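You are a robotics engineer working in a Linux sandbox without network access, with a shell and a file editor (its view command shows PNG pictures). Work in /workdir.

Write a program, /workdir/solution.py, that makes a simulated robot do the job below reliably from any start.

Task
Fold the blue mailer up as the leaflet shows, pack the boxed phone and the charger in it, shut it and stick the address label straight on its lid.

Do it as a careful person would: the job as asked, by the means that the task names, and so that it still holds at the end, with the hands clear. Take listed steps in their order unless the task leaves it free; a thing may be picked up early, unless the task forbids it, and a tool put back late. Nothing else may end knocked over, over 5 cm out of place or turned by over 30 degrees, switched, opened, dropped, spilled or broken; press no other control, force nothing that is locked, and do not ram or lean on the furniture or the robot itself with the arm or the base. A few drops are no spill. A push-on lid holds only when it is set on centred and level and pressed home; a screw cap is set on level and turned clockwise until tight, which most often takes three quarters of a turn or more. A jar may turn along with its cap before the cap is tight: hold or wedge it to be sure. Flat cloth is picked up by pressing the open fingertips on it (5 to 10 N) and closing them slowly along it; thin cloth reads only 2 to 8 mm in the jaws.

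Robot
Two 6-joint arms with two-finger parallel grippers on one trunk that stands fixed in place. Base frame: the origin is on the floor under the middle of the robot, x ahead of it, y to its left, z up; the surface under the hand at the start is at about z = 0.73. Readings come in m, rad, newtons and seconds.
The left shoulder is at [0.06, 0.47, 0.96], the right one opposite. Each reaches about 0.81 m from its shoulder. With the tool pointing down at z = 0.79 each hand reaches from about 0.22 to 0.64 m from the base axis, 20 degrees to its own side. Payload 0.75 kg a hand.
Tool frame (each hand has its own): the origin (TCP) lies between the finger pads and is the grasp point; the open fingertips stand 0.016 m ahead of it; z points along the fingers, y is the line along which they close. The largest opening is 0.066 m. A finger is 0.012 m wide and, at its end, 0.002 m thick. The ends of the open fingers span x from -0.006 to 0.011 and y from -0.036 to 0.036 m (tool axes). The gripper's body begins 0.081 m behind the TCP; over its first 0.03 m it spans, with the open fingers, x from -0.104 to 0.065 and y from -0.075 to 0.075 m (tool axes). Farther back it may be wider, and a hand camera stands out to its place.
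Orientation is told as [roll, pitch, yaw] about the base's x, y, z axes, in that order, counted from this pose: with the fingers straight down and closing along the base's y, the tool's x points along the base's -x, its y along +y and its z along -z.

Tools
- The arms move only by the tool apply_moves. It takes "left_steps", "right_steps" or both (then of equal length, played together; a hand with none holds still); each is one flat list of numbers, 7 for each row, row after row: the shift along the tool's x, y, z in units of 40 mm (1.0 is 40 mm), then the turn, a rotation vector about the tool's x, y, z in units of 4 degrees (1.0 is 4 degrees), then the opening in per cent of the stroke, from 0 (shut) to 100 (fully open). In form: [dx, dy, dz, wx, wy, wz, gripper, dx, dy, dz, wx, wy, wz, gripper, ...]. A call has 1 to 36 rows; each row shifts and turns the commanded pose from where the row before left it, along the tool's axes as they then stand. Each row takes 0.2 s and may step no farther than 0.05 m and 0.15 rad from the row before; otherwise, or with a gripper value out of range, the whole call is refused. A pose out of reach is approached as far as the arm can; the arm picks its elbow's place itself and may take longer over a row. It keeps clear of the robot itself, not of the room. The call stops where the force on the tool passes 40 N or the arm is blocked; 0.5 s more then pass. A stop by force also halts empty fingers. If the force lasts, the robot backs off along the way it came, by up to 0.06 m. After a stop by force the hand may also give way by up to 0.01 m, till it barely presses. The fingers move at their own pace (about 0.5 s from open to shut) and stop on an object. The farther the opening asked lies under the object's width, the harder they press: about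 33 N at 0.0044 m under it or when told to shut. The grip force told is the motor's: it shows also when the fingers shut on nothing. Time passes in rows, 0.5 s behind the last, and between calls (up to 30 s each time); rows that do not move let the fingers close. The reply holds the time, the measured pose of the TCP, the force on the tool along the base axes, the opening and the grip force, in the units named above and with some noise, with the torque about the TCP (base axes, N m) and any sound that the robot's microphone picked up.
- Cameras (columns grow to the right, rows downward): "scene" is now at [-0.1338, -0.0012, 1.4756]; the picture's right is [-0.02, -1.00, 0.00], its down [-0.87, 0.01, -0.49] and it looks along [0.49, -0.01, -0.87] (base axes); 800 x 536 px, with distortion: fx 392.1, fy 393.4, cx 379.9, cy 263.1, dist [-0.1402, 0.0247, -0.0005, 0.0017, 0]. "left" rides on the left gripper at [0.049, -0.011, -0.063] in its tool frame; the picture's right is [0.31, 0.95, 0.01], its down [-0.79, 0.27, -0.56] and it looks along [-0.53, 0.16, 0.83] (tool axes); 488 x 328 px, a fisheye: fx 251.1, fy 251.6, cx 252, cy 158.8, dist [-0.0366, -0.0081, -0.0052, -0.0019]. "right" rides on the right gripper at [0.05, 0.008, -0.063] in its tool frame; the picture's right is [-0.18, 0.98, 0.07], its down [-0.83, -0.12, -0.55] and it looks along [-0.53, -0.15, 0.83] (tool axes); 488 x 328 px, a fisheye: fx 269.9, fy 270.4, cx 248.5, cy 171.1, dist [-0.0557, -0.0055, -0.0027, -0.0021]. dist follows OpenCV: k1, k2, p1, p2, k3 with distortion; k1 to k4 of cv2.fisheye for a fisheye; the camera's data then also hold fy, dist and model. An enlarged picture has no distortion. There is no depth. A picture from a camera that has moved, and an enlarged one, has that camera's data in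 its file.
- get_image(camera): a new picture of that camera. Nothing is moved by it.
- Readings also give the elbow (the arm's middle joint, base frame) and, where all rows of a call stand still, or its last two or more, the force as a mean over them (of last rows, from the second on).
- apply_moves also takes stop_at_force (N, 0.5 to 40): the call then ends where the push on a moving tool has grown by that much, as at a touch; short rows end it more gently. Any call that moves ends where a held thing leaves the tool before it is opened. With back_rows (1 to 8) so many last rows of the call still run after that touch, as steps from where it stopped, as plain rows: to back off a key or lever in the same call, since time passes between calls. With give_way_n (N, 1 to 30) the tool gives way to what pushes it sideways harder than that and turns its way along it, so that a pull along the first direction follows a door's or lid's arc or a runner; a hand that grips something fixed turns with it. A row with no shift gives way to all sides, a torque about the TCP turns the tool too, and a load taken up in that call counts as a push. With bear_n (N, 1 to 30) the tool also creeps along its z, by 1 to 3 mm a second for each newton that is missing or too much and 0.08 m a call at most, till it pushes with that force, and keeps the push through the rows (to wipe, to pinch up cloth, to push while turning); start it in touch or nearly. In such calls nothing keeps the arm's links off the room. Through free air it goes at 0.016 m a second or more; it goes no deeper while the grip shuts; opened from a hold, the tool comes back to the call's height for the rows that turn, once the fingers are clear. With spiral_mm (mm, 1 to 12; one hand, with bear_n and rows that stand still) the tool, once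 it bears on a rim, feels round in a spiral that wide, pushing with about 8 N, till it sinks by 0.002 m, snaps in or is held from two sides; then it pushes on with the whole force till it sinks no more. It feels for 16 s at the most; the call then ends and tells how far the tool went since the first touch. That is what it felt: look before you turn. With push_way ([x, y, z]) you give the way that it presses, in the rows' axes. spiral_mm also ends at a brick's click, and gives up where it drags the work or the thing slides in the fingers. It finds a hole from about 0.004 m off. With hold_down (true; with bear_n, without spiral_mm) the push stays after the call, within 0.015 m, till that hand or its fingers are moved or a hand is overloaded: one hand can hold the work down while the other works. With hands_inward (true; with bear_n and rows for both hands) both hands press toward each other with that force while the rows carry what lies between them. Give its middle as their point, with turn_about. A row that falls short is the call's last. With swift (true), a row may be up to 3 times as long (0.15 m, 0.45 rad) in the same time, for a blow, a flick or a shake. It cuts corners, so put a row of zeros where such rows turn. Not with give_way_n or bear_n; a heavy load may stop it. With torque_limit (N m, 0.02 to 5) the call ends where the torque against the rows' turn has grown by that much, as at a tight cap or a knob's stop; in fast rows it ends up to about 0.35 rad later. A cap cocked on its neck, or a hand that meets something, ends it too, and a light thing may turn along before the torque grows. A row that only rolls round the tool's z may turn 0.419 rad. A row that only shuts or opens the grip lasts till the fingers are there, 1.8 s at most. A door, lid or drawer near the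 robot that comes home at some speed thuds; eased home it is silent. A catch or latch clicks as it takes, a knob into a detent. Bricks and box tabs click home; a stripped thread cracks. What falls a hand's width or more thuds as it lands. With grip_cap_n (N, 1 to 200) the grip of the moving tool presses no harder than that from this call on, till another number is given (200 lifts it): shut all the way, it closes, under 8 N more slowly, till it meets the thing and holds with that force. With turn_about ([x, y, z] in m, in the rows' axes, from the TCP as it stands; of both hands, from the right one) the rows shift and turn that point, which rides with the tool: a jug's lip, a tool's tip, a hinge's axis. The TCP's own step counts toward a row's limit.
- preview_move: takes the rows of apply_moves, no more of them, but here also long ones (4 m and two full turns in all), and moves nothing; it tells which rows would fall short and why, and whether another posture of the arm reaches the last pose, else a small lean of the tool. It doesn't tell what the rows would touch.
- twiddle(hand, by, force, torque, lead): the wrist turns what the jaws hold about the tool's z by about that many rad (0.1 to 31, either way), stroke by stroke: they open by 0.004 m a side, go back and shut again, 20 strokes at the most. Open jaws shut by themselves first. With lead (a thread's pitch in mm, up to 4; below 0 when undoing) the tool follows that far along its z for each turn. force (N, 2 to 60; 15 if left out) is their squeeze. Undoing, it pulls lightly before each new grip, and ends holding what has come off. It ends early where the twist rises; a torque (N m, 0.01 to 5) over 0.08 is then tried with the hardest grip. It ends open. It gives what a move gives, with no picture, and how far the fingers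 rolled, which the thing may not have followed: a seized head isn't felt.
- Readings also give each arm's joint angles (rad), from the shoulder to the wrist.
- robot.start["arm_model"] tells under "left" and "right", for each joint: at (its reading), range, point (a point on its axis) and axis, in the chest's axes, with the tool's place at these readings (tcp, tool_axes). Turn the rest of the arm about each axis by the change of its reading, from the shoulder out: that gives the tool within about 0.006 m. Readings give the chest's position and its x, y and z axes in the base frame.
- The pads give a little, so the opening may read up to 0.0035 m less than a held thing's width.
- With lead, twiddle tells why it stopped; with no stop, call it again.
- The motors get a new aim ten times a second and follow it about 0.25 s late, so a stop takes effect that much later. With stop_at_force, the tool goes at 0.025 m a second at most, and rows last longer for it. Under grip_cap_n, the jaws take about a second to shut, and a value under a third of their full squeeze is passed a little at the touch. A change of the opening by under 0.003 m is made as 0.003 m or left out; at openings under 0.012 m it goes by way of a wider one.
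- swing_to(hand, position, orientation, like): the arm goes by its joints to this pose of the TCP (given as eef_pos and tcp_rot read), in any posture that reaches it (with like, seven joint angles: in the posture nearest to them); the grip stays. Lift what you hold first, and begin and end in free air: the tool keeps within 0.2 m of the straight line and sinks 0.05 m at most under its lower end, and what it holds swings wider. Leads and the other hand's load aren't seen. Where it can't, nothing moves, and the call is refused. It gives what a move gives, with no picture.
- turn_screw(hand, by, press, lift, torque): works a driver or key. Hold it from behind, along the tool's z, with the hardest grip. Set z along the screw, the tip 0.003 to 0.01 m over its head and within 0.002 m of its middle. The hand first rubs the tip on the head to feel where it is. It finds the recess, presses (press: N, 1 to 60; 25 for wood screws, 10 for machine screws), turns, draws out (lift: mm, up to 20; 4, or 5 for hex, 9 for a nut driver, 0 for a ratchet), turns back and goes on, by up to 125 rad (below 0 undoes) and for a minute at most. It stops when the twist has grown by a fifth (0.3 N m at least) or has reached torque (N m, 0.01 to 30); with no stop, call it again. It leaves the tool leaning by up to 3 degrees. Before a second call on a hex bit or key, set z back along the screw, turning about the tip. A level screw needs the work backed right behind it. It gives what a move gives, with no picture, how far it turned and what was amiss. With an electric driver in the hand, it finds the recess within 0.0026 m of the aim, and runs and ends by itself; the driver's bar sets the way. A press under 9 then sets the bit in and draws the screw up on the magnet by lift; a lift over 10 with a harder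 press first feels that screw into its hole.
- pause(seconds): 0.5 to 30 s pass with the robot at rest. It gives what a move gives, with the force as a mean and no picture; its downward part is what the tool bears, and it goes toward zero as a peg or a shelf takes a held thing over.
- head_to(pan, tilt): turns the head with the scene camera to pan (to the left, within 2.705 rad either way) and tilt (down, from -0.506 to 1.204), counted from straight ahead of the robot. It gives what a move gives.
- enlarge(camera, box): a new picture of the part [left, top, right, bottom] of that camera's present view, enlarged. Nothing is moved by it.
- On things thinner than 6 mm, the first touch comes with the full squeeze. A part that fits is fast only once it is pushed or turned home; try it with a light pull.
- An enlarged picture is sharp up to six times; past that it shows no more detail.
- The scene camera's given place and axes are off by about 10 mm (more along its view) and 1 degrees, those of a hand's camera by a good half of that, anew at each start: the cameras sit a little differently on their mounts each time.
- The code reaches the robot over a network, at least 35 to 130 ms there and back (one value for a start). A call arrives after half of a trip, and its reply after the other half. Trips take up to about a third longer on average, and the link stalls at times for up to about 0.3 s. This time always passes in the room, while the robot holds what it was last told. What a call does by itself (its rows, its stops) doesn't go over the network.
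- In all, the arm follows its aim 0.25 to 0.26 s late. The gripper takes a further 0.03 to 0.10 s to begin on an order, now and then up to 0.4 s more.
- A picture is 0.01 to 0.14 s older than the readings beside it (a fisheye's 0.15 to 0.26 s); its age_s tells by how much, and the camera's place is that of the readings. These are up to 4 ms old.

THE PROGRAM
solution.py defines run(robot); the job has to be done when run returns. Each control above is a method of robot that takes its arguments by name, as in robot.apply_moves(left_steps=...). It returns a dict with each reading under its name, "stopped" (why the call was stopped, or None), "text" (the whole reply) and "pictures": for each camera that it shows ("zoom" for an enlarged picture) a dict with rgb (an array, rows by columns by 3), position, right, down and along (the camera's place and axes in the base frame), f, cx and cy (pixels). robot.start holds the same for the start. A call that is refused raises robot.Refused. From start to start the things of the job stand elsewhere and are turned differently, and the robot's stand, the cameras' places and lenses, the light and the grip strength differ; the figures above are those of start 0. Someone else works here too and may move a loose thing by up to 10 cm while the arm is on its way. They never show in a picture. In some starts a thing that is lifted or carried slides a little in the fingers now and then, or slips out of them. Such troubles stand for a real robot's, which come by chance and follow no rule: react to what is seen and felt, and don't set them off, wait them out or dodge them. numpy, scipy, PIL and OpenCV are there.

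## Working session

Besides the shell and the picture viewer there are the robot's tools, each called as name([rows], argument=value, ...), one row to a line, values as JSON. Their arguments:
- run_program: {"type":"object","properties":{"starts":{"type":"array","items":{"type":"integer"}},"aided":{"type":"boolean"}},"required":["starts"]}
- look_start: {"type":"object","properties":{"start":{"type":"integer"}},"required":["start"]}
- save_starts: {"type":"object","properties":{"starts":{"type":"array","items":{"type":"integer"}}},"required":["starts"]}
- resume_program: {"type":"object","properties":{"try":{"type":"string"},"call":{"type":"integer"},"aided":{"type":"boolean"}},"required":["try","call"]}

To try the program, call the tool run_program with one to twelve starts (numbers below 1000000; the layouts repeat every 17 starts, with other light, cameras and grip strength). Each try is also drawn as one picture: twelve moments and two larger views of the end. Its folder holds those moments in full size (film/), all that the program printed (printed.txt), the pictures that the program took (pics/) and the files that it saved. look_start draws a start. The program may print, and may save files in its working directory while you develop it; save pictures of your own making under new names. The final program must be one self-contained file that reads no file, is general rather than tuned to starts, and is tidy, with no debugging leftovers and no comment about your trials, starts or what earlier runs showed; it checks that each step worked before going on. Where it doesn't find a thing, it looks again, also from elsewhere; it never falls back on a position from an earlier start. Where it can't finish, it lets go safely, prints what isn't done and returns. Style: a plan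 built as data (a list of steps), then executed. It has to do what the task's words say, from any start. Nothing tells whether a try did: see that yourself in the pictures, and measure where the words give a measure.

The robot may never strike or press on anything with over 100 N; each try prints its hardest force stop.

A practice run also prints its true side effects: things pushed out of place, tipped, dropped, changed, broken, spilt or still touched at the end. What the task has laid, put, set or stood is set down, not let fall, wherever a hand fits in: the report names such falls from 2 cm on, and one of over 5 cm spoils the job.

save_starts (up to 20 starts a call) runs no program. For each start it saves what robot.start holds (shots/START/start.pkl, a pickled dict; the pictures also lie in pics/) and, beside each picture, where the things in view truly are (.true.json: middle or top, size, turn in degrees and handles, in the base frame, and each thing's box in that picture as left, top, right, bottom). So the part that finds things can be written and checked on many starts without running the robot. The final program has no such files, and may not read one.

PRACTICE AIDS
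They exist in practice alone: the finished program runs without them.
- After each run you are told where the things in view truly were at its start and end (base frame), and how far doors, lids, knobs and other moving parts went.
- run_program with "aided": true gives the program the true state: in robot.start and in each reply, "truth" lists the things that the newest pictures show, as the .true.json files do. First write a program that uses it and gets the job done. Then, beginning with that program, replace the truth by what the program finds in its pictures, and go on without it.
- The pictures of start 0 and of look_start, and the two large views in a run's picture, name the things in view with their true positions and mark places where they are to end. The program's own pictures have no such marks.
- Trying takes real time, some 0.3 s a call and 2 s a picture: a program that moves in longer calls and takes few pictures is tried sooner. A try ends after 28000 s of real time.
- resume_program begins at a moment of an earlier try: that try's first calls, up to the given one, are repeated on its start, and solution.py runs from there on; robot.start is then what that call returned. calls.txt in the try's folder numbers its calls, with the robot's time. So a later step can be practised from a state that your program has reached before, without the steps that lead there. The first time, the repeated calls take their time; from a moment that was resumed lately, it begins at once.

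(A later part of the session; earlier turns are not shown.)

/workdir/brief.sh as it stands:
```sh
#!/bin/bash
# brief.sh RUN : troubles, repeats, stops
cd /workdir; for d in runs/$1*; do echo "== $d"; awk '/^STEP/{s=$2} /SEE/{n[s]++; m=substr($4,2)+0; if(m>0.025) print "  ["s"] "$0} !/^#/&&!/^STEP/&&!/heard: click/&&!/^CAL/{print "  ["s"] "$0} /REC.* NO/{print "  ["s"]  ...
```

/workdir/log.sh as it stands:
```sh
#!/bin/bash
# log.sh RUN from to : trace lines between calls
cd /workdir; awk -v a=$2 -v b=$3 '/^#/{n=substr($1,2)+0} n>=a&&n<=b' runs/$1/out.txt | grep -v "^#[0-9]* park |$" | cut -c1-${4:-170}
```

run_program(starts=[141,105,19,21,27,107], aided=true)

```text
start 141: the program ran to its end; ended at 1335 s after 499 calls; force stops 0; side effects: none; picture: runs/121_start141/film.png
truly, at the start (base frame, m): blue mailer middle [0.294, 0.073, 0.732], turned -123.0 degrees; boxed phone middle [0.418, 0.439, 0.739], turned -101.0 degrees; blue mailer inside top [0.297, 0.071, 0.734], turned -123.0 degrees; charger middle [0.267, 0.32, 0.739], turned 128.0 degrees; address label middle [0.428, -0.215, 0.806], turned -114.0 degrees; blue mailer right back ear middle [0.3, -0.065, 0.732], turned to 0.0 degrees (shut 90.0, open 0.0); blue mailer right lid wing middle [0.373, -0.101, 0.732], turned to 0.0 degrees (shut 90.0, open 0.0); blue mailer back wall middle [0.362, 0.029, 0.732], turned to -0.0 degrees (shut 90.0, open 0.0); blue mailer lid middle [0.429, -0.014, 0.732], turned to -0.0 degrees (shut 90.0, open 0.0); blue mailer right outer wall middle [0.227, -0.031, 0.732], turned to -0.0 degrees (shut 90.0, open 0.0); blue mailer right wall top middle [0.21, -0.059, 0.732], turned to -0.0 degrees (shut 90.0, open 0.0); blue mailer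 tuck flap middle [0.493, -0.055, 0.732], turned to -0.0 degrees (shut 90.0, open 0.0); blue mailer left inner wall middle [0.395, 0.231, 0.732], turned to -0.0 degrees (shut 90.0, open 0.0); blue mailer right inner wall middle [0.192, -0.086, 0.732], turned to -0.0 degrees (shut 90.0, open 0.0); blue mailer left wall top middle [0.378, 0.204, 0.732], turned to -0.0 degrees (shut 90.0, open 0.0); blue mailer left lid wing middle [0.485, 0.073, 0.732], turned to 0.0 degrees (shut 90.0, open 0.0)
truly, at the end (base frame, m): blue mailer middle [0.422, 0.107, 0.732], turned -84.0 degrees; blue mailer inside top [0.426, 0.107, 0.734], turned -84.0 degrees; charger middle [0.421, 0.109, 0.759], turned 95.0 degrees; address label middle [0.423, 0.087, 0.79], turned -85.0 degrees; blue mailer left wall top middle [0.413, 0.197, 0.791], turned to 94.0 degrees (shut 90.0, open 0.0); blue mailer right wall top middle [0.431, 0.017, 0.791], turned to 90.7 degrees (shut 90.0, open 0.0); label feeder middle [0.469, -0.233, 0.768], turned -114.0 degrees; blue mailer left outer wall middle [0.413, 0.2, 0.762], turned to 89.6 degrees (shut 90.0, open 0.0); blue mailer left front ear middle [0.384, 0.193, 0.76], turned to 89.4 degrees (shut 90.0, open 0.0); blue mailer right outer wall middle [0.432, 0.014, 0.762], turned to 89.5 degrees (shut 90.0, open 0.0); blue mailer left inner wall middle [0.413, 0.193, 0.762], turned to 85.3 degrees (shut 90.0, open 0.0); blue mailer left lid wing middle [0.415, 0.187, 0.767], turned to 93.6 degrees (shut 90.0, open 0.0); blue mailer right front ear middle [0.402, 0.014, 0.76], turned to 89.8 degrees (shut 90.0, open 0.0); blue mailer right inner wall middle [0.431, 0.021, 0.762], turned to 88.6 degrees (shut 90.0, open 0.0); blue mailer right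 lid wing middle [0.432, 0.026, 0.767], turned to 91.7 degrees (shut 90.0, open 0.0); blue mailer lid middle [0.423, 0.107, 0.789], turned to 91.5 degrees (shut 90.0, open 0.0)
truly, parts that move: blue mailer right back ear turns from 90 (shut) to 0 (open) degrees: 0 at the start, -1.2 to 165.1 on the way, 89.9 at the end; blue mailer right lid wing turns from 90 (shut) to 0 (open) degrees: 0 at the start, 0 to 158.5 on the way, 91.7 at the end; blue mailer back wall turns from 90 (shut) to 0 (open) degrees: -0 at the start, -0 to 139.6 on the way, 91.2 at the end; blue mailer lid turns from 90 (shut) to 0 (open) degrees: -0 at the start, -69.7 to 91.5 on the way, 91.5 at the end; blue mailer right outer wall turns from 90 (shut) to 0 (open) degrees: -0 at the start, -0 to 90.4 on the way, 89.5 at the end; blue mailer right wall top turns from 90 (shut) to 0 (open) degrees: -0 at the start, -0 to 95 on the way, 90.7 at the end; blue mailer tuck flap turns from 90 (shut) to 0 (open) degrees: -0 at the start, -0 to 134.8 on the way, 88.1 at the end; blue mailer left inner wall turns from 90 (shut) to 0 (open) degrees: -0 at the start, -0 to 110.5 on the way, 85.3 at the end

start 105: the program ran to its end; ended at 1257 s after 446 calls; force stops 0; side effects: none; picture: runs/121_start105/film.png
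truly, at the start (base frame, m): blue mailer middle [0.335, 0.025, 0.737], turned -100.0 degrees; boxed phone middle [0.576, 0.292, 0.744], turned 131.0 degrees; blue mailer inside top [0.339, 0.024, 0.738], turned -100.0 degrees; charger middle [0.388, 0.339, 0.744], turned 124.0 degrees; address label middle [0.278, -0.305, 0.811], turned -94.0 degrees; blue mailer left inner wall middle [0.368, 0.21, 0.737], turned to -0.0 degrees (shut 90.0, open 0.0); blue mailer right outer wall middle [0.313, -0.096, 0.737], turned to -0.0 degrees (shut 90.0, open 0.0); blue mailer right back ear middle [0.393, -0.1, 0.737], turned to 0.0 degrees (shut 90.0, open 0.0); blue mailer left wall top middle [0.362, 0.178, 0.737], turned to -0.0 degrees (shut 90.0, open 0.0); blue mailer right wall top middle [0.307, -0.129, 0.737], turned to -0.0 degrees (shut 90.0, open 0.0); blue mailer left outer wall middle [0.356, 0.146, 0.737], turned to -0.0 degrees (shut 90.0, open 0.0); blue mailer left back ear middle [0.433, 0.122, 0.737], turned to 0.0 degrees (shut 90.0, open 0.0); blue mailer right inner wall middle [0.302, -0.16, 0.737], turned to -0.0 degrees (shut 90.0, open 0.0); blue mailer back wall middle [0.415, 0.011, 0.737], turned to -0.0 degrees (shut 90.0, open 0.0); blue mailer right front ear middle [0.237, -0.072, 0.737], turned to -0.0 degrees (shut 90.0, open 0.0); blue mailer right lid wing middle [0.475, -0.105, 0.737], turned to 0.0 degrees (shut 90.0, open 0.0)
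truly, at the end (base frame, m): blue mailer middle [0.326, 0.144, 0.737], turned -84.0 degrees; charger middle [0.329, 0.143, 0.764], turned 96.0 degrees; address label middle [0.329, 0.126, 0.795], turned -84.0 degrees; blue mailer left wall top middle [0.317, 0.234, 0.796], turned to 86.8 degrees (shut 90.0, open 0.0); blue mailer right wall top middle [0.335, 0.055, 0.796], turned to 92.5 degrees (shut 90.0, open 0.0); blue mailer left outer wall middle [0.316, 0.237, 0.767], turned to 89.5 degrees (shut 90.0, open 0.0); blue mailer right outer wall middle [0.335, 0.051, 0.767], turned to 89.5 degrees (shut 90.0, open 0.0); blue mailer left front ear middle [0.288, 0.231, 0.765], turned to 89.4 degrees (shut 90.0, open 0.0); blue mailer right front ear middle [0.306, 0.052, 0.765], turned to 89.4 degrees (shut 90.0, open 0.0); blue mailer left inner wall middle [0.317, 0.23, 0.768], turned to 92.4 degrees (shut 90.0, open 0.0); blue mailer right inner wall middle [0.334, 0.058, 0.767], turned to 86.8 degrees (shut 90.0, open 0.0); blue mailer right lid wing middle [0.335, 0.063, 0.772], turned to 91.3 degrees (shut 90.0, open 0.0); blue mailer left lid wing middle [0.319, 0.224, 0.772], turned to 96.6 degrees (shut 90.0, open 0.0); blue mailer lid middle [0.326, 0.144, 0.793], turned to 91.5 degrees (shut 90.0, open 0.0); blue mailer front wall middle [0.274, 0.139, 0.766], turned to 89.3 degrees (shut 90.0, open 0.0); blue mailer tuck flap middle [0.277, 0.139, 0.765], turned to 88.1 degrees (shut 90.0, open 0.0)
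truly, parts that move: blue mailer left inner wall turns from 90 (shut) to 0 (open) degrees: -0 at the start, -0 to 110.9 on the way, 92.4 at the end; blue mailer right outer wall turns from 90 (shut) to 0 (open) degrees: -0 at the start, -0.1 to 90.4 on the way, 89.5 at the end; blue mailer right back ear turns from 90 (shut) to 0 (open) degrees: 0 at the start, -1.2 to 168.1 on the way, 89.5 at the end; blue mailer left wall top turns from 90 (shut) to 0 (open) degrees: -0 at the start, -0 to 99.6 on the way, 86.8 at the end; blue mailer right wall top turns from 90 (shut) to 0 (open) degrees: -0 at the start, -0 to 97.5 on the way, 92.5 at the end; blue mailer left outer wall turns from 90 (shut) to 0 (open) degrees: -0 at the start, -0.1 to 90.4 on the way, 89.5 at the end; blue mailer left back ear turns from 90 (shut) to 0 (open) degrees: 0 at the start, -7.3 to 163.3 on the way, 89.5 at the end; blue mailer right inner wall turns from 90 (shut) to 0 (open) degrees: -0 at the start, -0 to 111.4 on the way, 86.8 at the end

start 19: the program ran to its end; ended at 1276 s after 466 calls; force stops 0; side effects: none; picture: runs/121_start19/film.png
truly, at the start (base frame, m): blue mailer middle [0.351, -0.075, 0.733], turned -105.0 degrees; boxed phone middle [0.492, 0.336, 0.74], turned -8.0 degrees; blue mailer inside top [0.354, -0.076, 0.735], turned -105.0 degrees; charger middle [0.286, 0.322, 0.741], turned -132.0 degrees; address label middle [0.458, -0.342, 0.807], turned -114.0 degrees; blue mailer front wall middle [0.273, -0.054, 0.733], turned to 0.0 degrees (shut 90.0, open 0.0); blue mailer left inner wall middle [0.4, 0.106, 0.733], turned to -0.0 degrees (shut 90.0, open 0.0); blue mailer right front ear middle [0.244, -0.163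, 0.733], turned to -0.0 degrees (shut 90.0, open 0.0); blue mailer left wall top middle [0.392, 0.075, 0.733], turned to -0.0 degrees (shut 90.0, open 0.0); blue mailer right outer wall middle [0.318, -0.194, 0.733], turned to -0.0 degrees (shut 90.0, open 0.0); blue mailer left front ear middle [0.303, 0.054, 0.733], turned to -0.0 degrees (shut 90.0, open 0.0); blue mailer right wall top middle [0.31, -0.225, 0.733], turned to -0.0 degrees (shut 90.0, open 0.0); blue mailer left outer wall middle [0.383, 0.044, 0.733], turned to -0.0 degrees (shut 90.0, open 0.0); blue mailer back wall middle [0.429, -0.096, 0.733], turned to -0.0 degrees (shut 90.0, open 0.0); blue mailer right back ear middle [0.398, -0.204, 0.733], turned to 0.0 degrees (shut 90.0, open 0.0); blue mailer right inner wall middle [0.301, -0.256, 0.733], turned to -0.0 degrees (shut 90.0, open 0.0)
truly, at the end (base frame, m): blue mailer middle [0.339, 0.041, 0.733], turned -87.0 degrees; charger middle [0.341, 0.037, 0.761], turned 91.0 degrees; address label middle [0.339, 0.023, 0.792], turned -89.0 degrees; blue mailer right wall top middle [0.345, -0.049, 0.792], turned to 91.3 degrees (shut 90.0, open 0.0); blue mailer left wall top middle [0.334, 0.131, 0.792], turned to 89.4 degrees (shut 90.0, open 0.0); blue mailer right outer wall middle [0.345, -0.053, 0.763], turned to 89.5 degrees (shut 90.0, open 0.0); blue mailer left outer wall middle [0.334, 0.134, 0.763], turned to 89.5 degrees (shut 90.0, open 0.0); blue mailer right front ear middle [0.315, -0.051, 0.762], turned to 89.4 degrees (shut 90.0, open 0.0); blue mailer right inner wall middle [0.344, -0.046, 0.763], turned to 88.0 degrees (shut 90.0, open 0.0); blue mailer left front ear middle [0.305, 0.129, 0.762], turned to 89.4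 degrees (shut 90.0, open 0.0); blue mailer right lid wing middle [0.345, -0.041, 0.769], turned to 91.2 degrees (shut 90.0, open 0.0); blue mailer left inner wall middle [0.335, 0.127, 0.764], turned to 89.9 degrees (shut 90.0, open 0.0); blue mailer left lid wing middle [0.336, 0.122, 0.769], turned to 92.3 degrees (shut 90.0, open 0.0); blue mailer lid middle [0.34, 0.041, 0.79], turned to 91.5 degrees (shut 90.0, open 0.0); blue mailer front wall middle [0.288, 0.038, 0.763], turned to 89.3 degrees (shut 90.0, open 0.0); blue mailer tuck flap middle [0.291, 0.038, 0.762], turned to 88.1 degrees (shut 90.0, open 0.0)
truly, parts that move: blue mailer front wall turns from 90 (shut) to 0 (open) degrees: 0 at the start, 0 to 142.9 on the way, 89.3 at the end; blue mailer left inner wall turns from 90 (shut) to 0 (open) degrees: -0 at the start, -0 to 110.7 on the way, 89.9 at the end; blue mailer right front ear turns from 90 (shut) to 0 (open) degrees: -0 at the start, -18.3 to 171.4 on the way, 89.4 at the end; blue mailer left wall top turns from 90 (shut) to 0 (open) degrees: -0 at the start, -0 to 99.5 on the way, 89.4 at the end; blue mailer right outer wall turns from 90 (shut) to 0 (open) degrees: -0 at the start, -0.1 to 90.5 on the way, 89.5 at the end; blue mailer left front ear turns from 90 (shut) to 0 (open) degrees: -0 at the start, -18.3 to 166.9 on the way, 89.4 at the end; blue mailer right wall top turns from 90 (shut) to 0 (open) degrees: -0 at the start, -0 to 94.7 on the way, 91.3 at the end; blue mailer left outer wall turns from 90 (shut) to 0 (open) degrees: -0 at the start, -0 to 90.4 on the way, 89.5 at the end

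start 21: the program ran to its end; ended at 1277 s after 459 calls; force stops 0; side effects: none; picture: runs/121_start21/film.png
truly, at the start (base frame, m): blue mailer middle [0.355, -0.042, 0.727], turned -88.0 degrees; boxed phone middle [0.532, 0.398, 0.734], turned 56.0 degrees; blue mailer inside top [0.359, -0.042, 0.728], turned -88.0 degrees; charger middle [0.443, 0.217, 0.734], turned -104.0 degrees; address label middle [0.49, -0.326, 0.801], turned -93.0 degrees; blue mailer left inner wall middle [0.348, 0.146, 0.727], turned to -0.0 degrees (shut 90.0, open 0.0); blue mailer left wall top middle [0.349, 0.114, 0.727], turned to -0.0 degrees (shut 90.0, open 0.0); blue mailer left back ear middle [0.43, 0.073, 0.727], turned to 0.0 degrees (shut 90.0, open 0.0); blue mailer right outer wall middle [0.36, -0.165, 0.727], turned to -0.0 degrees (shut 90.0, open 0.0); blue mailer right front ear middle [0.28, -0.158, 0.727], turned to -0.0 degrees (shut 90.0, open 0.0); blue mailer front wall middle [0.275, -0.045, 0.727], turned to 0.0 degrees (shut 90.0, open 0.0); blue mailer left lid wing middle [0.512, 0.067, 0.727], turned to 0.0 degrees (shut 90.0, open 0.0); blue mailer right wall top middle [0.361, -0.198, 0.727], turned to -0.0 degrees (shut 90.0, open 0.0); blue mailer left outer wall middle [0.351, 0.081, 0.727], turned to -0.0 degrees (shut 90.0, open 0.0); blue mailer right back ear middle [0.439, -0.151, 0.727], turned to 0.0 degrees (shut 90.0, open 0.0); blue mailer back wall middle [0.436, -0.039, 0.727], turned to -0.0 degrees (shut 90.0, open 0.0)
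truly, at the end (base frame, m): blue mailer middle [0.414, 0.058, 0.727], turned -91.0 degrees; charger middle [0.41, 0.048, 0.754], turned -93.0 degrees; address label middle [0.411, 0.039, 0.785], turned -91.0 degrees; blue mailer left wall top middle [0.416, 0.148, 0.786], turned to 90.9 degrees (shut 90.0, open 0.0); blue mailer right wall top middle [0.412, -0.032, 0.786], turned to 88.3 degrees (shut 90.0, open 0.0); blue mailer left outer wall middle [0.416, 0.151, 0.757], turned to 89.5 degrees (shut 90.0, open 0.0); blue mailer right outer wall middle [0.412, -0.036, 0.757], turned to 89.5 degrees (shut 90.0, open 0.0); blue mailer left front ear middle [0.386, 0.149, 0.755], turned to 89.4 degrees (shut 90.0, open 0.0); blue mailer left lid wing middle [0.417, 0.14, 0.762], turned to 89.0 degrees (shut 90.0, open 0.0); blue mailer right front ear middle [0.383, -0.032, 0.755], turned to 89.6 degrees (shut 90.0, open 0.0); blue mailer left inner wall middle [0.416, 0.144, 0.757], turned to 88.4 degrees (shut 90.0, open 0.0); blue mailer right inner wall middle [0.412, -0.028, 0.758], turned to 91.0 degrees (shut 90.0, open 0.0); blue mailer right lid wing middle [0.414, -0.023, 0.762], turned to 92.0 degrees (shut 90.0, open 0.0); blue mailer lid middle [0.414, 0.058, 0.784], turned to 91.5 degrees (shut 90.0, open 0.0); label feeder middle [0.535, -0.328, 0.763], turned -93.0 degrees; blue mailer front wall middle [0.362, 0.059, 0.756], turned to 89.3 degrees (shut 90.0, open 0.0)
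truly, parts that move: blue mailer left inner wall turns from 90 (shut) to 0 (open) degrees: -0 at the start, -0 to 110.7 on the way, 88.4 at the end; blue mailer left wall top turns from 90 (shut) to 0 (open) degrees: -0 at the start, -0 to 99.3 on the way, 90.9 at the end; blue mailer left back ear turns from 90 (shut) to 0 (open) degrees: 0 at the start, -6.8 to 164.3 on the way, 89.5 at the end; blue mailer right outer wall turns from 90 (shut) to 0 (open) degrees: -0 at the start, -0 to 90.5 on the way, 89.5 at the end; blue mailer right front ear turns from 90 (shut) to 0 (open) degrees: -0 at the start, -14.1 to 166.6 on the way, 89.6 at the end; blue mailer front wall turns from 90 (shut) to 0 (open) degrees: 0 at the start, 0 to 141.6 on the way, 89.3 at the end; blue mailer left lid wing turns from 90 (shut) to 0 (open) degrees: 0 at the start, -16.7 to 153.5 on the way, 89 at the end; blue mailer right wall top turns from 90 (shut) to 0 (open) degrees: -0 at the start, -0 to 91.5 on the way, 88.3 at the end

start 27: the program ran to its end; ended at 1310 s after 487 calls; force stops 0; side effects: none; picture: runs/121_start27/film.png
truly, at the start (base frame, m): blue mailer middle [0.269, 0.019, 0.732], turned -97.0 degrees; boxed phone middle [0.466, 0.292, 0.739], turned -149.0 degrees; blue mailer inside top [0.273, 0.019, 0.733], turned -97.0 degrees; charger middle [0.249, 0.375, 0.739], turned 146.0 degrees; address label middle [0.399, -0.221, 0.806], turned -109.0 degrees; small grey plug middle [0.441, 0.517, 0.734], turned -51.0 degrees; blue mailer right outer wall middle [0.253, -0.103, 0.732], turned to -0.0 degrees (shut 90.0, open 0.0); blue mailer right back ear middle [0.334, -0.102, 0.732], turned to 0.0 degrees (shut 90.0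, open 0.0); blue mailer back wall middle [0.349, 0.009, 0.732], turned to -0.0 degrees (shut 90.0, open 0.0); blue mailer right wall top middle [0.249, -0.135, 0.732], turned to -0.0 degrees (shut 90.0, open 0.0); blue mailer right front ear middle [0.176, -0.082, 0.732], turned to -0.0 degrees (shut 90.0, open 0.0); blue phone middle [0.605, 0.546, 0.775], turned -90.0 degrees; blue mailer front wall middle [0.189, 0.03, 0.732], turned to -0.0 degrees (shut 90.0, open 0.0); grey lead middle [0.309, 0.511, 0.732]; blue mailer right inner wall middle [0.245, -0.167, 0.732], turned to -0.0 degrees (shut 90.0, open 0.0); blue mailer right lid wing middle [0.415, -0.104, 0.732], turned to 0.0 degrees (shut 90.0, open 0.0)
truly, at the end (base frame, m): blue mailer middle [0.378, 0.1, 0.732], turned -90.0 degrees; charger middle [0.375, 0.086, 0.759], turned 89.0 degrees; address label middle [0.375, 0.081, 0.79], turned -90.0 degrees; blue mailer left wall top middle [0.377, 0.19, 0.791], turned to 94.7 degrees (shut 90.0, open 0.0); blue mailer right wall top middle [0.379, 0.01, 0.791], turned to 92.7 degrees (shut 90.0, open 0.0); blue mailer left outer wall middle [0.377, 0.194, 0.762], turned to 89.6 degrees (shut 90.0, open 0.0); blue mailer left front ear middle [0.348, 0.19, 0.76], turned to 89.4 degrees (shut 90.0, open 0.0); blue mailer right outer wall middle [0.379, 0.007, 0.762], turned to 89.5 degrees (shut 90.0, open 0.0); blue mailer left inner wall middle [0.377, 0.187, 0.762], turned to 84.6 degrees (shut 90.0, open 0.0); blue mailer left lid wing middle [0.378, 0.181, 0.767], turned to 92.3 degrees (shut 90.0, open 0.0); blue mailer right front ear middle [0.349, 0.01, 0.76], turned to 89.5 degrees (shut 90.0, open 0.0); blue mailer right inner wall middle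 [0.379, 0.014, 0.762], turned to 86.6 degrees (shut 90.0, open 0.0); blue mailer right lid wing middle [0.38, 0.018, 0.767], turned to 90.6 degrees (shut 90.0, open 0.0); label feeder middle [0.442, -0.236, 0.768], turned -109.0 degrees; blue mailer lid middle [0.378, 0.1, 0.789], turned to 91.5 degrees (shut 90.0, open 0.0); grey lead middle [0.309, 0.511, 0.732]
truly, parts that move: blue mailer right outer wall turns from 90 (shut) to 0 (open) degrees: -0 at the start, -0 to 90.4 on the way, 89.5 at the end; blue mailer right back ear turns from 90 (shut) to 0 (open) degrees: 0 at the start, -1.2 to 162.9 on the way, 89.5 at the end; blue mailer back wall turns from 90 (shut) to 0 (open) degrees: -0 at the start, -0 to 140.2 on the way, 91.2 at the end; blue mailer right wall top turns from 90 (shut) to 0 (open) degrees: -0 at the start, -0 to 97.4 on the way, 92.7 at the end; blue mailer right front ear turns from 90 (shut) to 0 (open) degrees: -0 at the start, -19.5 to 170.1 on the way, 89.5 at the end; blue mailer front wall turns from 90 (shut) to 0 (open) degrees: -0 at the start, -0 to 143.3 on the way, 89.3 at the end; blue mailer right inner wall turns from 90 (shut) to 0 (open) degrees: -0 at the start, -0 to 110.9 on the way, 86.6 at the end; blue mailer right lid wing turns from 90 (shut) to 0 (open) degrees: 0 at the start, 0 to 156.8 on the way, 90.6 at the end

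start 107: the program ran to its end; ended at 1351 s after 492 calls; force stops 0; side effects: none; picture: runs/121_start107/film.png
truly, at the start (base frame, m): blue mailer middle [0.294, 0.073, 0.732], turned -123.0 degrees; boxed phone middle [0.418, 0.439, 0.739], turned -101.0 degrees; blue mailer inside top [0.297, 0.071, 0.734], turned -123.0 degrees; charger middle [0.267, 0.32, 0.739], turned 128.0 degrees; address label middle [0.428, -0.215, 0.806], turned -114.0 degrees; blue mailer right outer wall middle [0.227, -0.031, 0.732], turned to -0.0 degrees (shut 90.0, open 0.0); blue mailer back wall middle [0.362, 0.029, 0.732], turned to -0.0 degrees (shut 90.0, open 0.0); blue mailer right back ear middle [0.3, -0.065, 0.732], turned to 0.0 degrees (shut 90.0, open 0.0); blue mailer right wall top middle [0.21, -0.059, 0.732], turned to -0.0 degrees (shut 90.0, open 0.0); blue mailer front wall middle [0.226, 0.116, 0.732], turned to 0.0 degrees (shut 90.0, open 0.0); blue mailer right front ear middle [0.166, 0.021, 0.732], turned to -0.0 degrees (shut 90.0, open 0.0); blue mailer right inner wall middle [0.192, -0.085, 0.732], turned to -0.0 degrees (shut 90.0, open 0.0); blue mailer lid middle [0.429, -0.014, 0.732], turned to -0.0 degrees (shut 90.0, open 0.0); blue mailer right lid wing middle [0.373, -0.101, 0.732], turned to 0.0 degrees (shut 90.0, open 0.0); blue mailer left back ear middle [0.421, 0.125, 0.732], turned to 0.0 degrees (shut 90.0, open 0.0); blue mailer left outer wall middle [0.36, 0.176, 0.732], turned to -0.0 degrees (shut 90.0, open 0.0)
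truly, at the end (base frame, m): blue mailer middle [0.424, 0.106, 0.732], turned -86.0 degrees; blue mailer inside top [0.428, 0.106, 0.734], turned -86.0 degrees; charger middle [0.425, 0.108, 0.759], turned 93.0 degrees; address label middle [0.424, 0.092, 0.791], turned -87.0 degrees; blue mailer right wall top middle [0.43, 0.016, 0.791], turned to 94.3 degrees (shut 90.0, open 0.0); blue mailer left wall top middle [0.418, 0.196, 0.791], turned to 93.9 degrees (shut 90.0, open 0.0); blue mailer right outer wall middle [0.43, 0.013, 0.762], turned to 89.6 degrees (shut 90.0, open 0.0); label feeder middle [0.469, -0.233, 0.768], turned -114.0 degrees; blue mailer right front ear middle [0.4, 0.014, 0.76], turned to 89.5 degrees (shut 90.0, open 0.0); blue mailer left outer wall middle [0.418, 0.199, 0.762], turned to 89.6 degrees (shut 90.0, open 0.0); blue mailer right inner wall middle [0.429, 0.02, 0.762], turned to 84.9 degrees (shut 90.0, open 0.0); blue mailer right lid wing middle [0.43, 0.026, 0.767], turned to 93.5 degrees (shut 90.0, open 0.0); blue mailer left front ear middle [0.389, 0.194, 0.76], turned to 89.9 degrees (shut 90.0, open 0.0); blue mailer left inner wall middle [0.419, 0.192, 0.762], turned to 85.4 degrees (shut 90.0, open 0.0); blue mailer left lid wing middle [0.42, 0.187, 0.767], turned to 91.3 degrees (shut 90.0, open 0.0); blue mailer lid middle [0.424, 0.106, 0.789], turned to 91.4 degrees (shut 90.0, open 0.0)
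truly, parts that move: blue mailer right outer wall turns from 90 (shut) to 0 (open) degrees: -0 at the start, -0 to 90.7 on the way, 89.6 at the end; blue mailer back wall turns from 90 (shut) to 0 (open) degrees: -0 at the start, -0 to 107.6 on the way, 91.1 at the end; blue mailer right back ear turns from 90 (shut) to 0 (open) degrees: 0 at the start, -1.2 to 164.9 on the way, 89.5 at the end; blue mailer right wall top turns from 90 (shut) to 0 (open) degrees: -0 at the start, -0 to 94.3 on the way, 94.3 at the end; blue mailer front wall turns from 90 (shut) to 0 (open) degrees: 0 at the start, 0 to 140 on the way, 89.3 at the end; blue mailer right front ear turns from 90 (shut) to 0 (open) degrees: -0 at the start, -10.9 to 170.5 on the way, 89.5 at the end; blue mailer right inner wall turns from 90 (shut) to 0 (open) degrees: -0 at the start, -0 to 111.1 on the way, 84.9 at the end; blue mailer lid turns from 90 (shut) to 0 (open) degrees: -0 at the start, -69.9 to 91.5 on the way, 91.4 at the end
```

```bash
cd /workdir && ./brief.sh 121 && for d in runs/121*; do echo == $d; awk '/^STEP/{s=$2} s>=18&&s<=21&&/SEE/{print "["s"]",$0}' $d/out.txt | cut -c1-220; done
```

```text
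== runs/121_start105
  [23] END 24 call 446 t 1256
== runs/121_start107
  [12] roll and lock the right side wall: the back wall leans into the side wall's way
  [16] #356 REC boxed scene NO s0.58 sh0.42 320 -8 y84.5 err(-1 4 5.5) | 
  [21]    STOP 424 stopped in row 8 (left hand): the held thing left the tool; the commanded pose is now the measured one
  [23] END 24 call 492 t 1350
== runs/121_start141
  [16]    STOP 338 stopped in row 10 (left hand): the held thing left the tool; the commanded pose is now the measured one
  [16] pack the boxed phone: stopped in row 10 (left hand): the held thing left the tool
  [16] #345 REC boxed scene NO s0.96 sh0.92 350 1 y87.2 err(-122 -316 80.2) | 
  [16] #347 REC boxed left NO s0.15 sh0.12 529 388 y66.2 err(57 71 59.2) | 
  [16] pack the boxed phone: the boxed phone has been moved
  [16] #354 REC boxed scene NO s0.96 sh0.93 350 0 y87.3 err(-122 -317 80.3) | 
  [21]    STOP 431 stopped in row 8 (left hand): the held thing left the tool; the commanded pose is now the measured one
  [21]    STOP 432 stopped in row 1 (left hand): the held thing left the tool; the commanded pose is now the measured one
  [23] END 24 call 499 t 1334
== runs/121_start19
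  [17] #328 REC charg left NO s-0.03 sh0.00 311 318 y48.7 err(73 -31 -2.3) | 
  [17] pack the charger: the charger has been moved
  [17] #335 REC charg scene NO s0.18 sh0.70 344 -50 y89.8 err(106 -399 38.8) | 
  [21]    STOP 408 stopped in row 8 (left hand): the held thing left the tool; the commanded pose is now the measured one
  [23] END 24 call 466 t 1275
== runs/121_start21
  [13] crease the left side wall: the back wall leans into the side wall's way
  [21]    STOP 402 stopped in row 9 (left hand): the held thing left the tool; the commanded pose is now the measured one
  [23] END 24 call 459 t 1276
== runs/121_start27
  [21]    STOP 417 stopped in row 8 (left hand): the held thing left the tool; the commanded pose is now the measured one
  [23] END 24 call 487 t 1309
== runs/121_start105
[18] #349 SEE t988 m0.000 box(338 145 y4.5) err(2 0 -0.4) rw-0/8 | 
[18] #361 SEE t1033 m0.000 box(334 148 y4.7) err(1 1 -0.4) L-7/-10 T83/85 rw9/8 | 
[19] #368 SEE t1055 m0.006 box(333 149 y4.5) err(1 2 -0.6) L-0/-3 T76/77 rw92/91 | 
[20] #379 SEE t1088 m0.000 box(332 148 y4.8) err(1 1 -0.6) lw96/97 | 
[21] #382 SEE t1096 m0.000 box(329 147 y4.8) err(-1 1 -0.2) L42/40 | 
[21] #405 SEE t1155 m0.000 box(325 144 y5.7) err(0 0 -0.5) L93/89 T90 | 
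== runs/121_start107
[18] #384 SEE t1069 m0.000 box(327 140 y6.4) err(3 2 0.4) rw0/8 | 
[18] #396 SEE t1113 m0.000 box(324 143 y5.6) err(3 2 0.2) L-3/-5 T80/81 rw6/8 | 
[19] #403 SEE t1136 m0.002 box(321 144 y5.2) err(3 3 0.9) T77/78 rw95/94 | 
[20] #414 SEE t1167 m0.001 box(321 143 y5.2) err(3 2 0.5) lw91/91 | 
[21] #417 SEE t1176 m0.000 box(319 144 y4.5) err(2 2 -0.1) L46/43 | 
[21] #443 SEE t1235 m0.000 box(315 140 y5.5) err(2 1 0.9) L93/92 T90 | 
== runs/121_start141
[18] #391 SEE t1054 m0.000 box(333 138 y5.5) err(2 2 0.6) rw0/8 | 
[18] #403 SEE t1099 m0.001 box(328 143 y5.2) err(2 2 0.4) L-3/-6 T81/82 rw5/8 | 
[19] #410 SEE t1121 m0.006 box(327 145 y4.8) err(2 3 0.4) L0/-2 T77/78 rw92/92 | 
[20] #421 SEE t1153 m0.003 box(326 143 y5.1) err(3 1 0.8) lw93/94 | 
[21] #424 SEE t1162 m0.000 box(326 145 y5.2) err(2 3 0.3) L46/43 | 
[21] #450 SEE t1221 m0.002 box(324 147 y6.4) err(2 1 0.5) L93/92 T90 | 
== runs/121_start19
[18] #368 SEE t1012 m0.000 box(344 37 y2.6) err(4 -3 -0.6) rw2/8 | 
[18] #380 SEE t1056 m0.000 box(344 39 y2.0) err(4 -3 -1.0) L-1/-3 T78/79 rw5/8 | 
[19] #387 SEE t1078 m0.001 box(343 40 y1.9) err(5 -3 -0.7) rw92/91 | 
[20] #398 SEE t1110 m0.000 box(344 39 y1.8) err(5 -4 -0.8) lw93/92 | 
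[21] #401 SEE t1119 m0.000 box(341 38 y1.4) err(3 -4 -1.2) L47/44 | 
[21] #427 SEE t1178 m0.000 box(342 39 y2.4) err(4 -3 -0.9) L93/92 T90 | 
== runs/121_start21
[18] #355 SEE t981 m0.000 box(345 54 y1.7) err(6 2 0.1) lw-2/2 rw1/7 | 
[18] #367 SEE t1025 m0.021 box(402 57 y1.5) err(1 -2 0.1) L32/28 T72/39 lo85/90 lw-2/2 ro93 rw81/4 | 
[18] #368 SEE t1025 m0.003 box(408 62 y1.3) err(7 2 -0.0) L35/28 T66/39 lw-2/2 | 
[18] #374 SEE t1056 m0.000 box(416 60 y-0.3) err(6 3 -0.3) L8/8 T68/68 lw-2/2 | 
[19] #381 SEE t1079 m0.001 box(415 61 y-1.1) err(7 4 -0.1) L-0/-0 T77/77 lw-3/2 rw91/92 | 
[20] #392 SEE t1112 m0.002 box(415 60 y-1.1) err(7 2 0.1) lw90/89 | 
[21] #395 SEE t1120 m0.001 box(413 61 y-1.1) err(5 2 -0.3) L43/42 | 
[21] #420 SEE t1179 m0.000 box(419 61 y-1.0) err(5 2 -0.0) L93/92 T90 | 
== runs/121_start27
[18] #375 SEE t1022 m0.000 box(338 137 y3.5) err(1 0 0.2) rw2/8 | 
[18] #389 SEE t1067 m0.000 box(335 140 y3.7) err(2 0 -0.5) L-3/-6 T81/82 rw5/8 | 
[19] #396 SEE t1090 m0.010 box(336 141 y4.3) err(2 1 0.1) L0/-2 T76/77 rw90/91 | 
[20] #407 SEE t1126 m0.003 box(336 141 y4.2) err(2 1 0.1) lw93/92 | 
[21] #410 SEE t1134 m0.000 box(331 139 y4.5) err(-1 0 0.5) L45/43 | 
[21] #436 SEE t1194 m0.000 box(332 140 y5.7) err(0 -2 0.5) L93/92 T90 | 
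```

```bash
cd /workdir && ./log.sh 121_start21 353 376 220; echo; ./log.sh 121_start141 448 470 220
```

```text
#353 carry R[-33 -11 20] e[2 -5 0] F[-2 -9 13] g8.5 | box(339 52 727 y2 t0) ph(340 52 737 y-88 t0) ch(340 44 754 y-90 t0)
#355 SEE t981 m0.000 box(345 54 y1.7) err(6 2 0.1) lw-2/2 rw1/7 | 
#356 release R[-11 -81 24] e[-1 2 3] F[0 -1 -3] g20.5 | box(338 55 727 y2 t0) ph(339 55 737 y-88 t0) ch(339 46 754 y-90 t0)
#357 release R[-27 -85 88] e[-2 -1 -1] F[2 2 -2] g20.5 |
#360 hold_flap L[135 56 163] e[0 -1 0] F[-5 2 2] g36.5 |
#361 hold_flap L[136 56 163] e[0 -1 0] F[-5 1 2] g2.0 |
#362 bend L[52 58 192] e[0 1 0] F[5 -2 1] g2.0 | L-3 T2 box(336 56 727 y3 t0) ph(337 56 737 y-87 t0) ch(337 47 754 y-90 t0)
#364 bend L[20 59 130] e[-5 2 -10] F[-3 1 4] g2.0 | L32 T81 rw4 box(406 58 735 y-1 t8) ph(404 58 745 y-91 t8) ch(401 49 762 y-93 t8)
#366 bend L[18 59 160] e[-1 2 -8] F[3 -2 -4] g2.0 | L28 T39 box(401 60 733 y1 t6) ph(399 59 742 y-89 t6) ch(397 50 760 y-91 t6)
#367 SEE t1025 m0.021 box(402 57 y1.5) err(1 -2 0.1) L32/28 T72/39 lo85/90 lw-2/2 ro93 rw81/4 | 
#368 SEE t1025 m0.003 box(408 62 y1.3) err(7 2 -0.0) L35/28 T66/39 lw-2/2 | 
#369 park | B97
#370 bend L[17 50 171] e[-4 -1 -2] F[-3 -1 3] g2.0 | B90 L6 T60 box(406 56 727 y0 t0) ph(404 56 737 y-90 t0) ch(404 47 754 y-92 t0)
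#371 bend L[21 50 137] e[-4 -1 -4] F[-5 2 9] g2.0 | L9 T118 box(408 57 727 y-1 t0) ph(406 57 737 y-91 t0) ch(406 48 754 y-93 t0)
#373 bend L[16 50 165] e[-4 -1 -3] F[2 -2 2] g2.0 | T68 box(410 57 727 y0 t0) ph(408 56 737 y-90 t0) ch(408 47 754 y-92 t0)
#374 SEE t1056 m0.000 box(416 60 y-0.3) err(6 3 -0.3) L8/8 T68/68 lw-2/2 | 
STEP 19 fold the right wing call 374 t 1057
#375 bend L[21 53 166] e[-3 0 -1] F[-4 1 7] g2.0 | L-0 T77 box(408 58 727 y-1 t0) ch(406 48 754 y-93 t0)
#376 fold_wing R[76 -118 116] e[1 0 1] F[-4 -2 2] g0.0 |

#450 SEE t1221 m0.002 box(324 147 y6.4) err(2 1 0.5) L93/92 T90 | 
STEP 22 stick the address label on call 451 t 1222
#452 hold_wall_top L[-30 85 69] e[2 -1 0] F[-3 4 2] g0.0 |
#453 bear L[-33 87 63] e[-1 1 -2] F[1 -1 9] g0.0 |
#454 bear L[-33 86 62] e[-1 0 -2] F[1 0 11] g0.0 | lt93 li86
#455 bear L[-33 86 62] e[-1 0 0] F[-1 2 14] g0.0 |
#456 hold_wall_top R[-32 -86 68] e[0 0 -1] F[-3 -5 1] g0.0 |
#457 bear R[-32 -86 63] e[0 0 -2] F[1 1 14] g0.0 | rt90 ri90
#458 carry L[70 41 61] e[-1 0 -1] F[4 -2 11] g0.0 R[63 -136 62] e[3 -5 -3] F[3 0 12] g0.0 | box(422 107 732 y6 t0) ph(422 108 742 y96 t0) ch(421 110 759 y95 t0)
#459 shove L[-33 110 110] e[-1 0 0] F[5 -3 -2] g0.0 R[-31 -110 111] e[1 0 1] F[4 4 -2] g0.0 |
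#461 SEE t1241 m0.000 box(423 111 y6.5) err(2 3 0.6)  | 
#463 close_in R[-81 -340 74] e[-1 -2 -2] F[0 0 2] g19.8 |
#464 REC addre scene yes s0.96 sh1.00 432 -210 y-23.1 err(4 5 0.9) | 
#465 peel R[-64 -323 73] e[-1 -2 -3] F[-2 -1 2] g19.8 |
#466 peel R[-63 -321 78] e[0 1 3] F[-8 -3 13] g0.3 | lab(429 -215 809 y-26 t0)
#467 peel R[-63 -320 115] e[-1 1 -1] F[2 1 -6] g0.0 | lab(426 -217 833 y-25 t26)
#468 peel R[-62 -321 144] e[1 0 -1] F[2 1 -4] g0.0 | lab(428 -217 865 y-25 t22)
#469 lay_label R[-28 -35 105] e[1 0 0] F[-4 -2 3] g0.0 | lab(427 88 825 y4 t22)
#470 REC addre scene yes s0.64 sh0.95 429 93 y2.2 err(2 5 -1.8) | 
```

```bash
cd /workdir && ls runs/121_start21 | head -80; ls runs/121_start21/pics | tail -20; cat exp/dev.py
```

```text
calls.txt
ck_0.pkl
ck_1.pkl
ck_10.pkl
ck_11.pkl
ck_12.pkl
ck_13.pkl
ck_14.pkl
ck_15.pkl
ck_16.pkl
ck_17.pkl
ck_18.pkl
ck_19.pkl
ck_2.pkl
ck_20.pkl
ck_21.pkl
ck_22.pkl
ck_23.pkl
ck_24.pkl
ck_3.pkl
ck_4.pkl
ck_5.pkl
ck_6.pkl
ck_7.pkl
ck_8.pkl
ck_9.pkl
ck_cal.pkl
film
film.png
out.txt
pics
printed.txt
rec_033.pkl
rec_034.pkl
rec_036.pkl
rec_037.pkl
rec_039.pkl
rec_040.pkl
rec_044.pkl
rec_053.pkl
rec_054.pkl
rec_320.pkl
rec_327.pkl
rec_335.pkl
rec_337.pkl
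rec_350.pkl
rec_424.pkl
rec_430.pkl
rec_449.pkl
rec_454.pkl
rec_459.pkl
see_056.pkl
see_063.pkl
see_074.pkl
see_091.pkl
see_100.pkl
see_117.pkl
see_130.pkl
see_149.pkl
see_161.pkl
see_172.pkl
see_183.pkl
see_194.pkl
see_201.pkl
see_222.pkl
see_231.pkl
see_254.pkl
see_260.pkl
see_275.pkl
see_281.pkl
see_286.pkl
see_295.pkl
see_301.pkl
see_315.pkl
see_334.pkl
see_349.pkl
see_355.pkl
see_367.pkl
see_368.pkl
see_374.pkl
447_zoom.json
447_zoom.png
473_zoom.json
473_zoom.png
474_zoom.json
474_zoom.png
477_zoom.json
477_zoom.png
484_zoom.json
484_zoom.png
502_zoom.json
502_zoom.png
503_zoom.json
503_zoom.png
509_zoom.json
509_zoom.png
513_zoom.json
513_zoom.png
514_zoom.json
514_zoom.png


import pickle, sys, os, traceback, time
np.set_printoptions(suppress=True, linewidth=220, precision=1)
LONG={'front':'front wall','back':'back wall','lid':'lid','flap':'tuck flap'}; SHORT={'front':'F','back':'B','lid':'L','flap':'T'}
for _s in HANDS:
    for _a,_b,_c in (('front ear','front ear','fe'),('back ear','back ear','be'),('outer','outer wall','o'),('top','wall top','t'),('inner','inner wall','i'),('wing','lid wing','w')):
        LONG[_s+' '+_a]=_s+' '+_b; SHORT[_s+' '+_a]=_s[0]+_c
class Spy:
    def __init__(s,robot): s.r=robot; s.start=robot.start; s.Refused=robot.Refused; s.n=0; s.truth={}; s.fresh={}; s.shown={}; s.note(robot.start)
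    def note(s,r):
        for t in r.get('truth') or []: s.truth[t['name']]=t; s.fresh[t['name']]=t
        f=s.fresh; m=f.get('blue mailer'); P='blue mailer '
        if m and r.get('truth'):
            X=rot_z(np.radians(m['yaw']+90))[:,0]
            for par,ch,sg in (('back wall','back ear',1),('front wall','front ear',-1),('lid','lid wing',1)):
                for h in HANDS:
                    c=f.get(P+h+' '+ch)
                    if c and P+par not in f and (par!='lid' or P+'back wall' in f):
                        a=np.array(c['axis'])*SIDE[h]; a=np.degrees(np.arctan2(sg*a[2],a@X)); a=(a+90)%360-90
                        f[P+par]={'now':a-(f[P+'back wall']['now'] if par=='lid' else 0)}
    def __getattr__(s,name):
        def f(**k):
            s.n+=1
            if name not in('get_image','enlarge'): s.fresh={}
            r=getattr(s.r,name)(**k); s.note(r)
            if r.get('stopped'): print('   STOP',s.n,r['stopped'][:160])
            for line in r['text'].split('\n'):
                key=line.split(':')[0]
                if name not in('get_image','enlarge') and not key.startswith(('left_','right_','left joints','right joints','chest','head pan','stopped','stops so')) and key!='t': print('   TEXT',s.n,line[:200])
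            return r
        return f
def true_angles(spy): return {n:spy.fresh['blue mailer '+l]['now'] for n,l in LONG.items() if 'blue mailer '+l in spy.fresh}
def true_state(job):
    f=job.body.robot.fresh; P=[]; A=true_angles(job.body.robot); B=None
    for h in HANDS:
        t=A.pop(h+' top',None); i=A.pop(h+' inner',None)
        if t is not None and i is not None: A[h+' inner']=t+i
    for n in ('front','back','left outer','right outer'):
        t=f.get('blue mailer '+LONG[n])
        if t and 'pivot' in t: P.append((PANELS[n][1],t['pivot']))
    m=f.get('blue mailer')
    if m: P.append((np.zeros(3),m['centre']))
    if m or len(P)>1:
        yaw=np.radians(m['yaw']+90) if m else yaw_of(job.box); a,b=map(np.array,zip(*P))
        x=least_squares(lambda x:np.r_[(apply(flat_pose(x[0],x[1],0,x[2]),a)-b)[:,:2].ravel(),(x[2]-yaw)*(0.057 if m else 1e-4)],[0.3,0,yaw]).x
        B=flat_pose(x[0],x[1],job.box[2,3],x[2])
    return B,A
def changes(spy):
    out=''
    for n,a in true_angles(spy).items():
        if abs(a-spy.shown.get(n,0))>=1.5: spy.shown[n]=a; out+=' %s%.0f'%(SHORT[n],a+.01)
    for n,k in (('blue mailer','box'),(PHONE,'ph'),(CHARGER,'ch'),(LABEL,'lab'),('label feeder','feed')):
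        m=spy.fresh.get(n)
        if m:
            v=np.array([*np.array(m['centre'])*1000,m['yaw']+90*(k in('box','lab')),m['tilt']])
            if np.abs(v-spy.shown.get(k,0)).max()>=2: spy.shown[k]=v; out+=' %s(%.0f %.0f %.0f y%.0f t%.0f)'%(k,*v)
    return out
FINE=set(); EYES=[]; SHOW=set(); FOCUS=[20,0,50,200]
def ints(v): return ' '.join('%d'%round(x) for x in v)
def _trace(self,paths,step=30,_play=Hands.play,**o):
    f=sys._getframe(1)
    while f.f_code.co_name=='go': f=f.f_back
    if f.f_code.co_name in FINE and len(paths)==1:
        (h,path),=paths.items()
        for a in path: _trace(self,{h:[a]},step,**o)
        return
    try:
        _play(self,paths,step,**o)
        if f.f_code.co_name=='_trace' or f.f_code.co_name in SHOW: self.zoom(apply(self.box,mm(*FOCUS[:3])),FOCUS[3]/1000); [self.body.look(h) for h in EYES]
    finally:
        b=self.body; B=self.box if self.box is not None else np.eye(4); s=''
        for h in paths:
            a=paths[h][-1]; p=apply(inv(B)@b.where(h),a.at)*1000
            if f.f_code.co_name!='park': s+=' %s[%s] e[%s] F[%s] g%.1f'%(h[0].upper(),ints(p),ints(p-apply(inv(B)@a.T,a.at)*1000),ints(np.array(b.reply[h+'_force'])@B[:3,:3]),b.reply[h+'_grip_width']*1000)
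        print('#%d %s%s |%s'%(b.robot.n,f.f_code.co_name,s,changes(b.robot)))
class _P(pickle.Pickler):
    def persistent_id(s,o):
        if isinstance(o,type) and globals().get(o.__name__) is o and o.__module__==Spy.__module__: return o.__name__
class _U(pickle.Unpickler):
    def persistent_load(s,n): return globals()[n]
def dump(o,path):
    with open(path,'wb') as f: _P(f).dump(o)
def load(path): return _U(open(path,'rb')).load()
def small(v): v=copy.copy(v); v.rgb=v.rgb.astype(np.uint8); return v
def save(job,name):
    r=job.body.robot; job.body.robot=None; rep=job.body.reply; job.body.reply={k:v for k,v in rep.items() if k!='pictures'}
    w=job.wide; job.wide=copy.copy(w); job.wide.rgb=None
    dump((job,r.n,r.truth,r.shown),'ck_%s.pkl'%name); job.body.robot=r; job.wide=w; job.body.reply=rep
def resume(spy,path):
    job,spy.n,spy.truth,spy.shown=load('/workdir/runs/'+path); job.body.robot=spy; job.__dict__.setdefault("flap_is_in",job.angles["lid"]>62); return job
STEPS=[(s,st[i+1:]) for st in PLAN for i,s in enumerate(st)]
def steps(job,first=0,last=99):
    for k,(s,rest) in list(enumerate(STEPS))[first:last+1]:
        save(job,k); print('STEP',k,s.name,'call',job.body.robot.n,'t',round(job.body.reply['t'])); job.carry_out(s,rest)
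    save(job,k+1); print('END',k+1,'call',job.body.robot.n,'t',round(job.body.reply['t']))
def run(robot):
    sys.stdout=open('out.txt','w',buffering=1); Hands.play=_trace
    try: main(Spy(robot))
    except Exception: traceback.print_exc(file=sys.stdout)
def dbg(job,*a):
    if type(job) is Job and type(job.body.robot) is Spy: print('   ',*a)
def state(job,tag=''):
    if type(job) is not Job or type(job.body.robot) is not Spy: return
    job.body.look('scene'); job.body.look('left'); job.body.look('right'); job.zoom(apply(job.box,mm(*FOCUS[:3])),FOCUS[3]/1000)
    print('   ',tag,' '.join('%s%.0f'%(SHORT[n],a) for n,a in true_angles(job.body.robot).items()))
```

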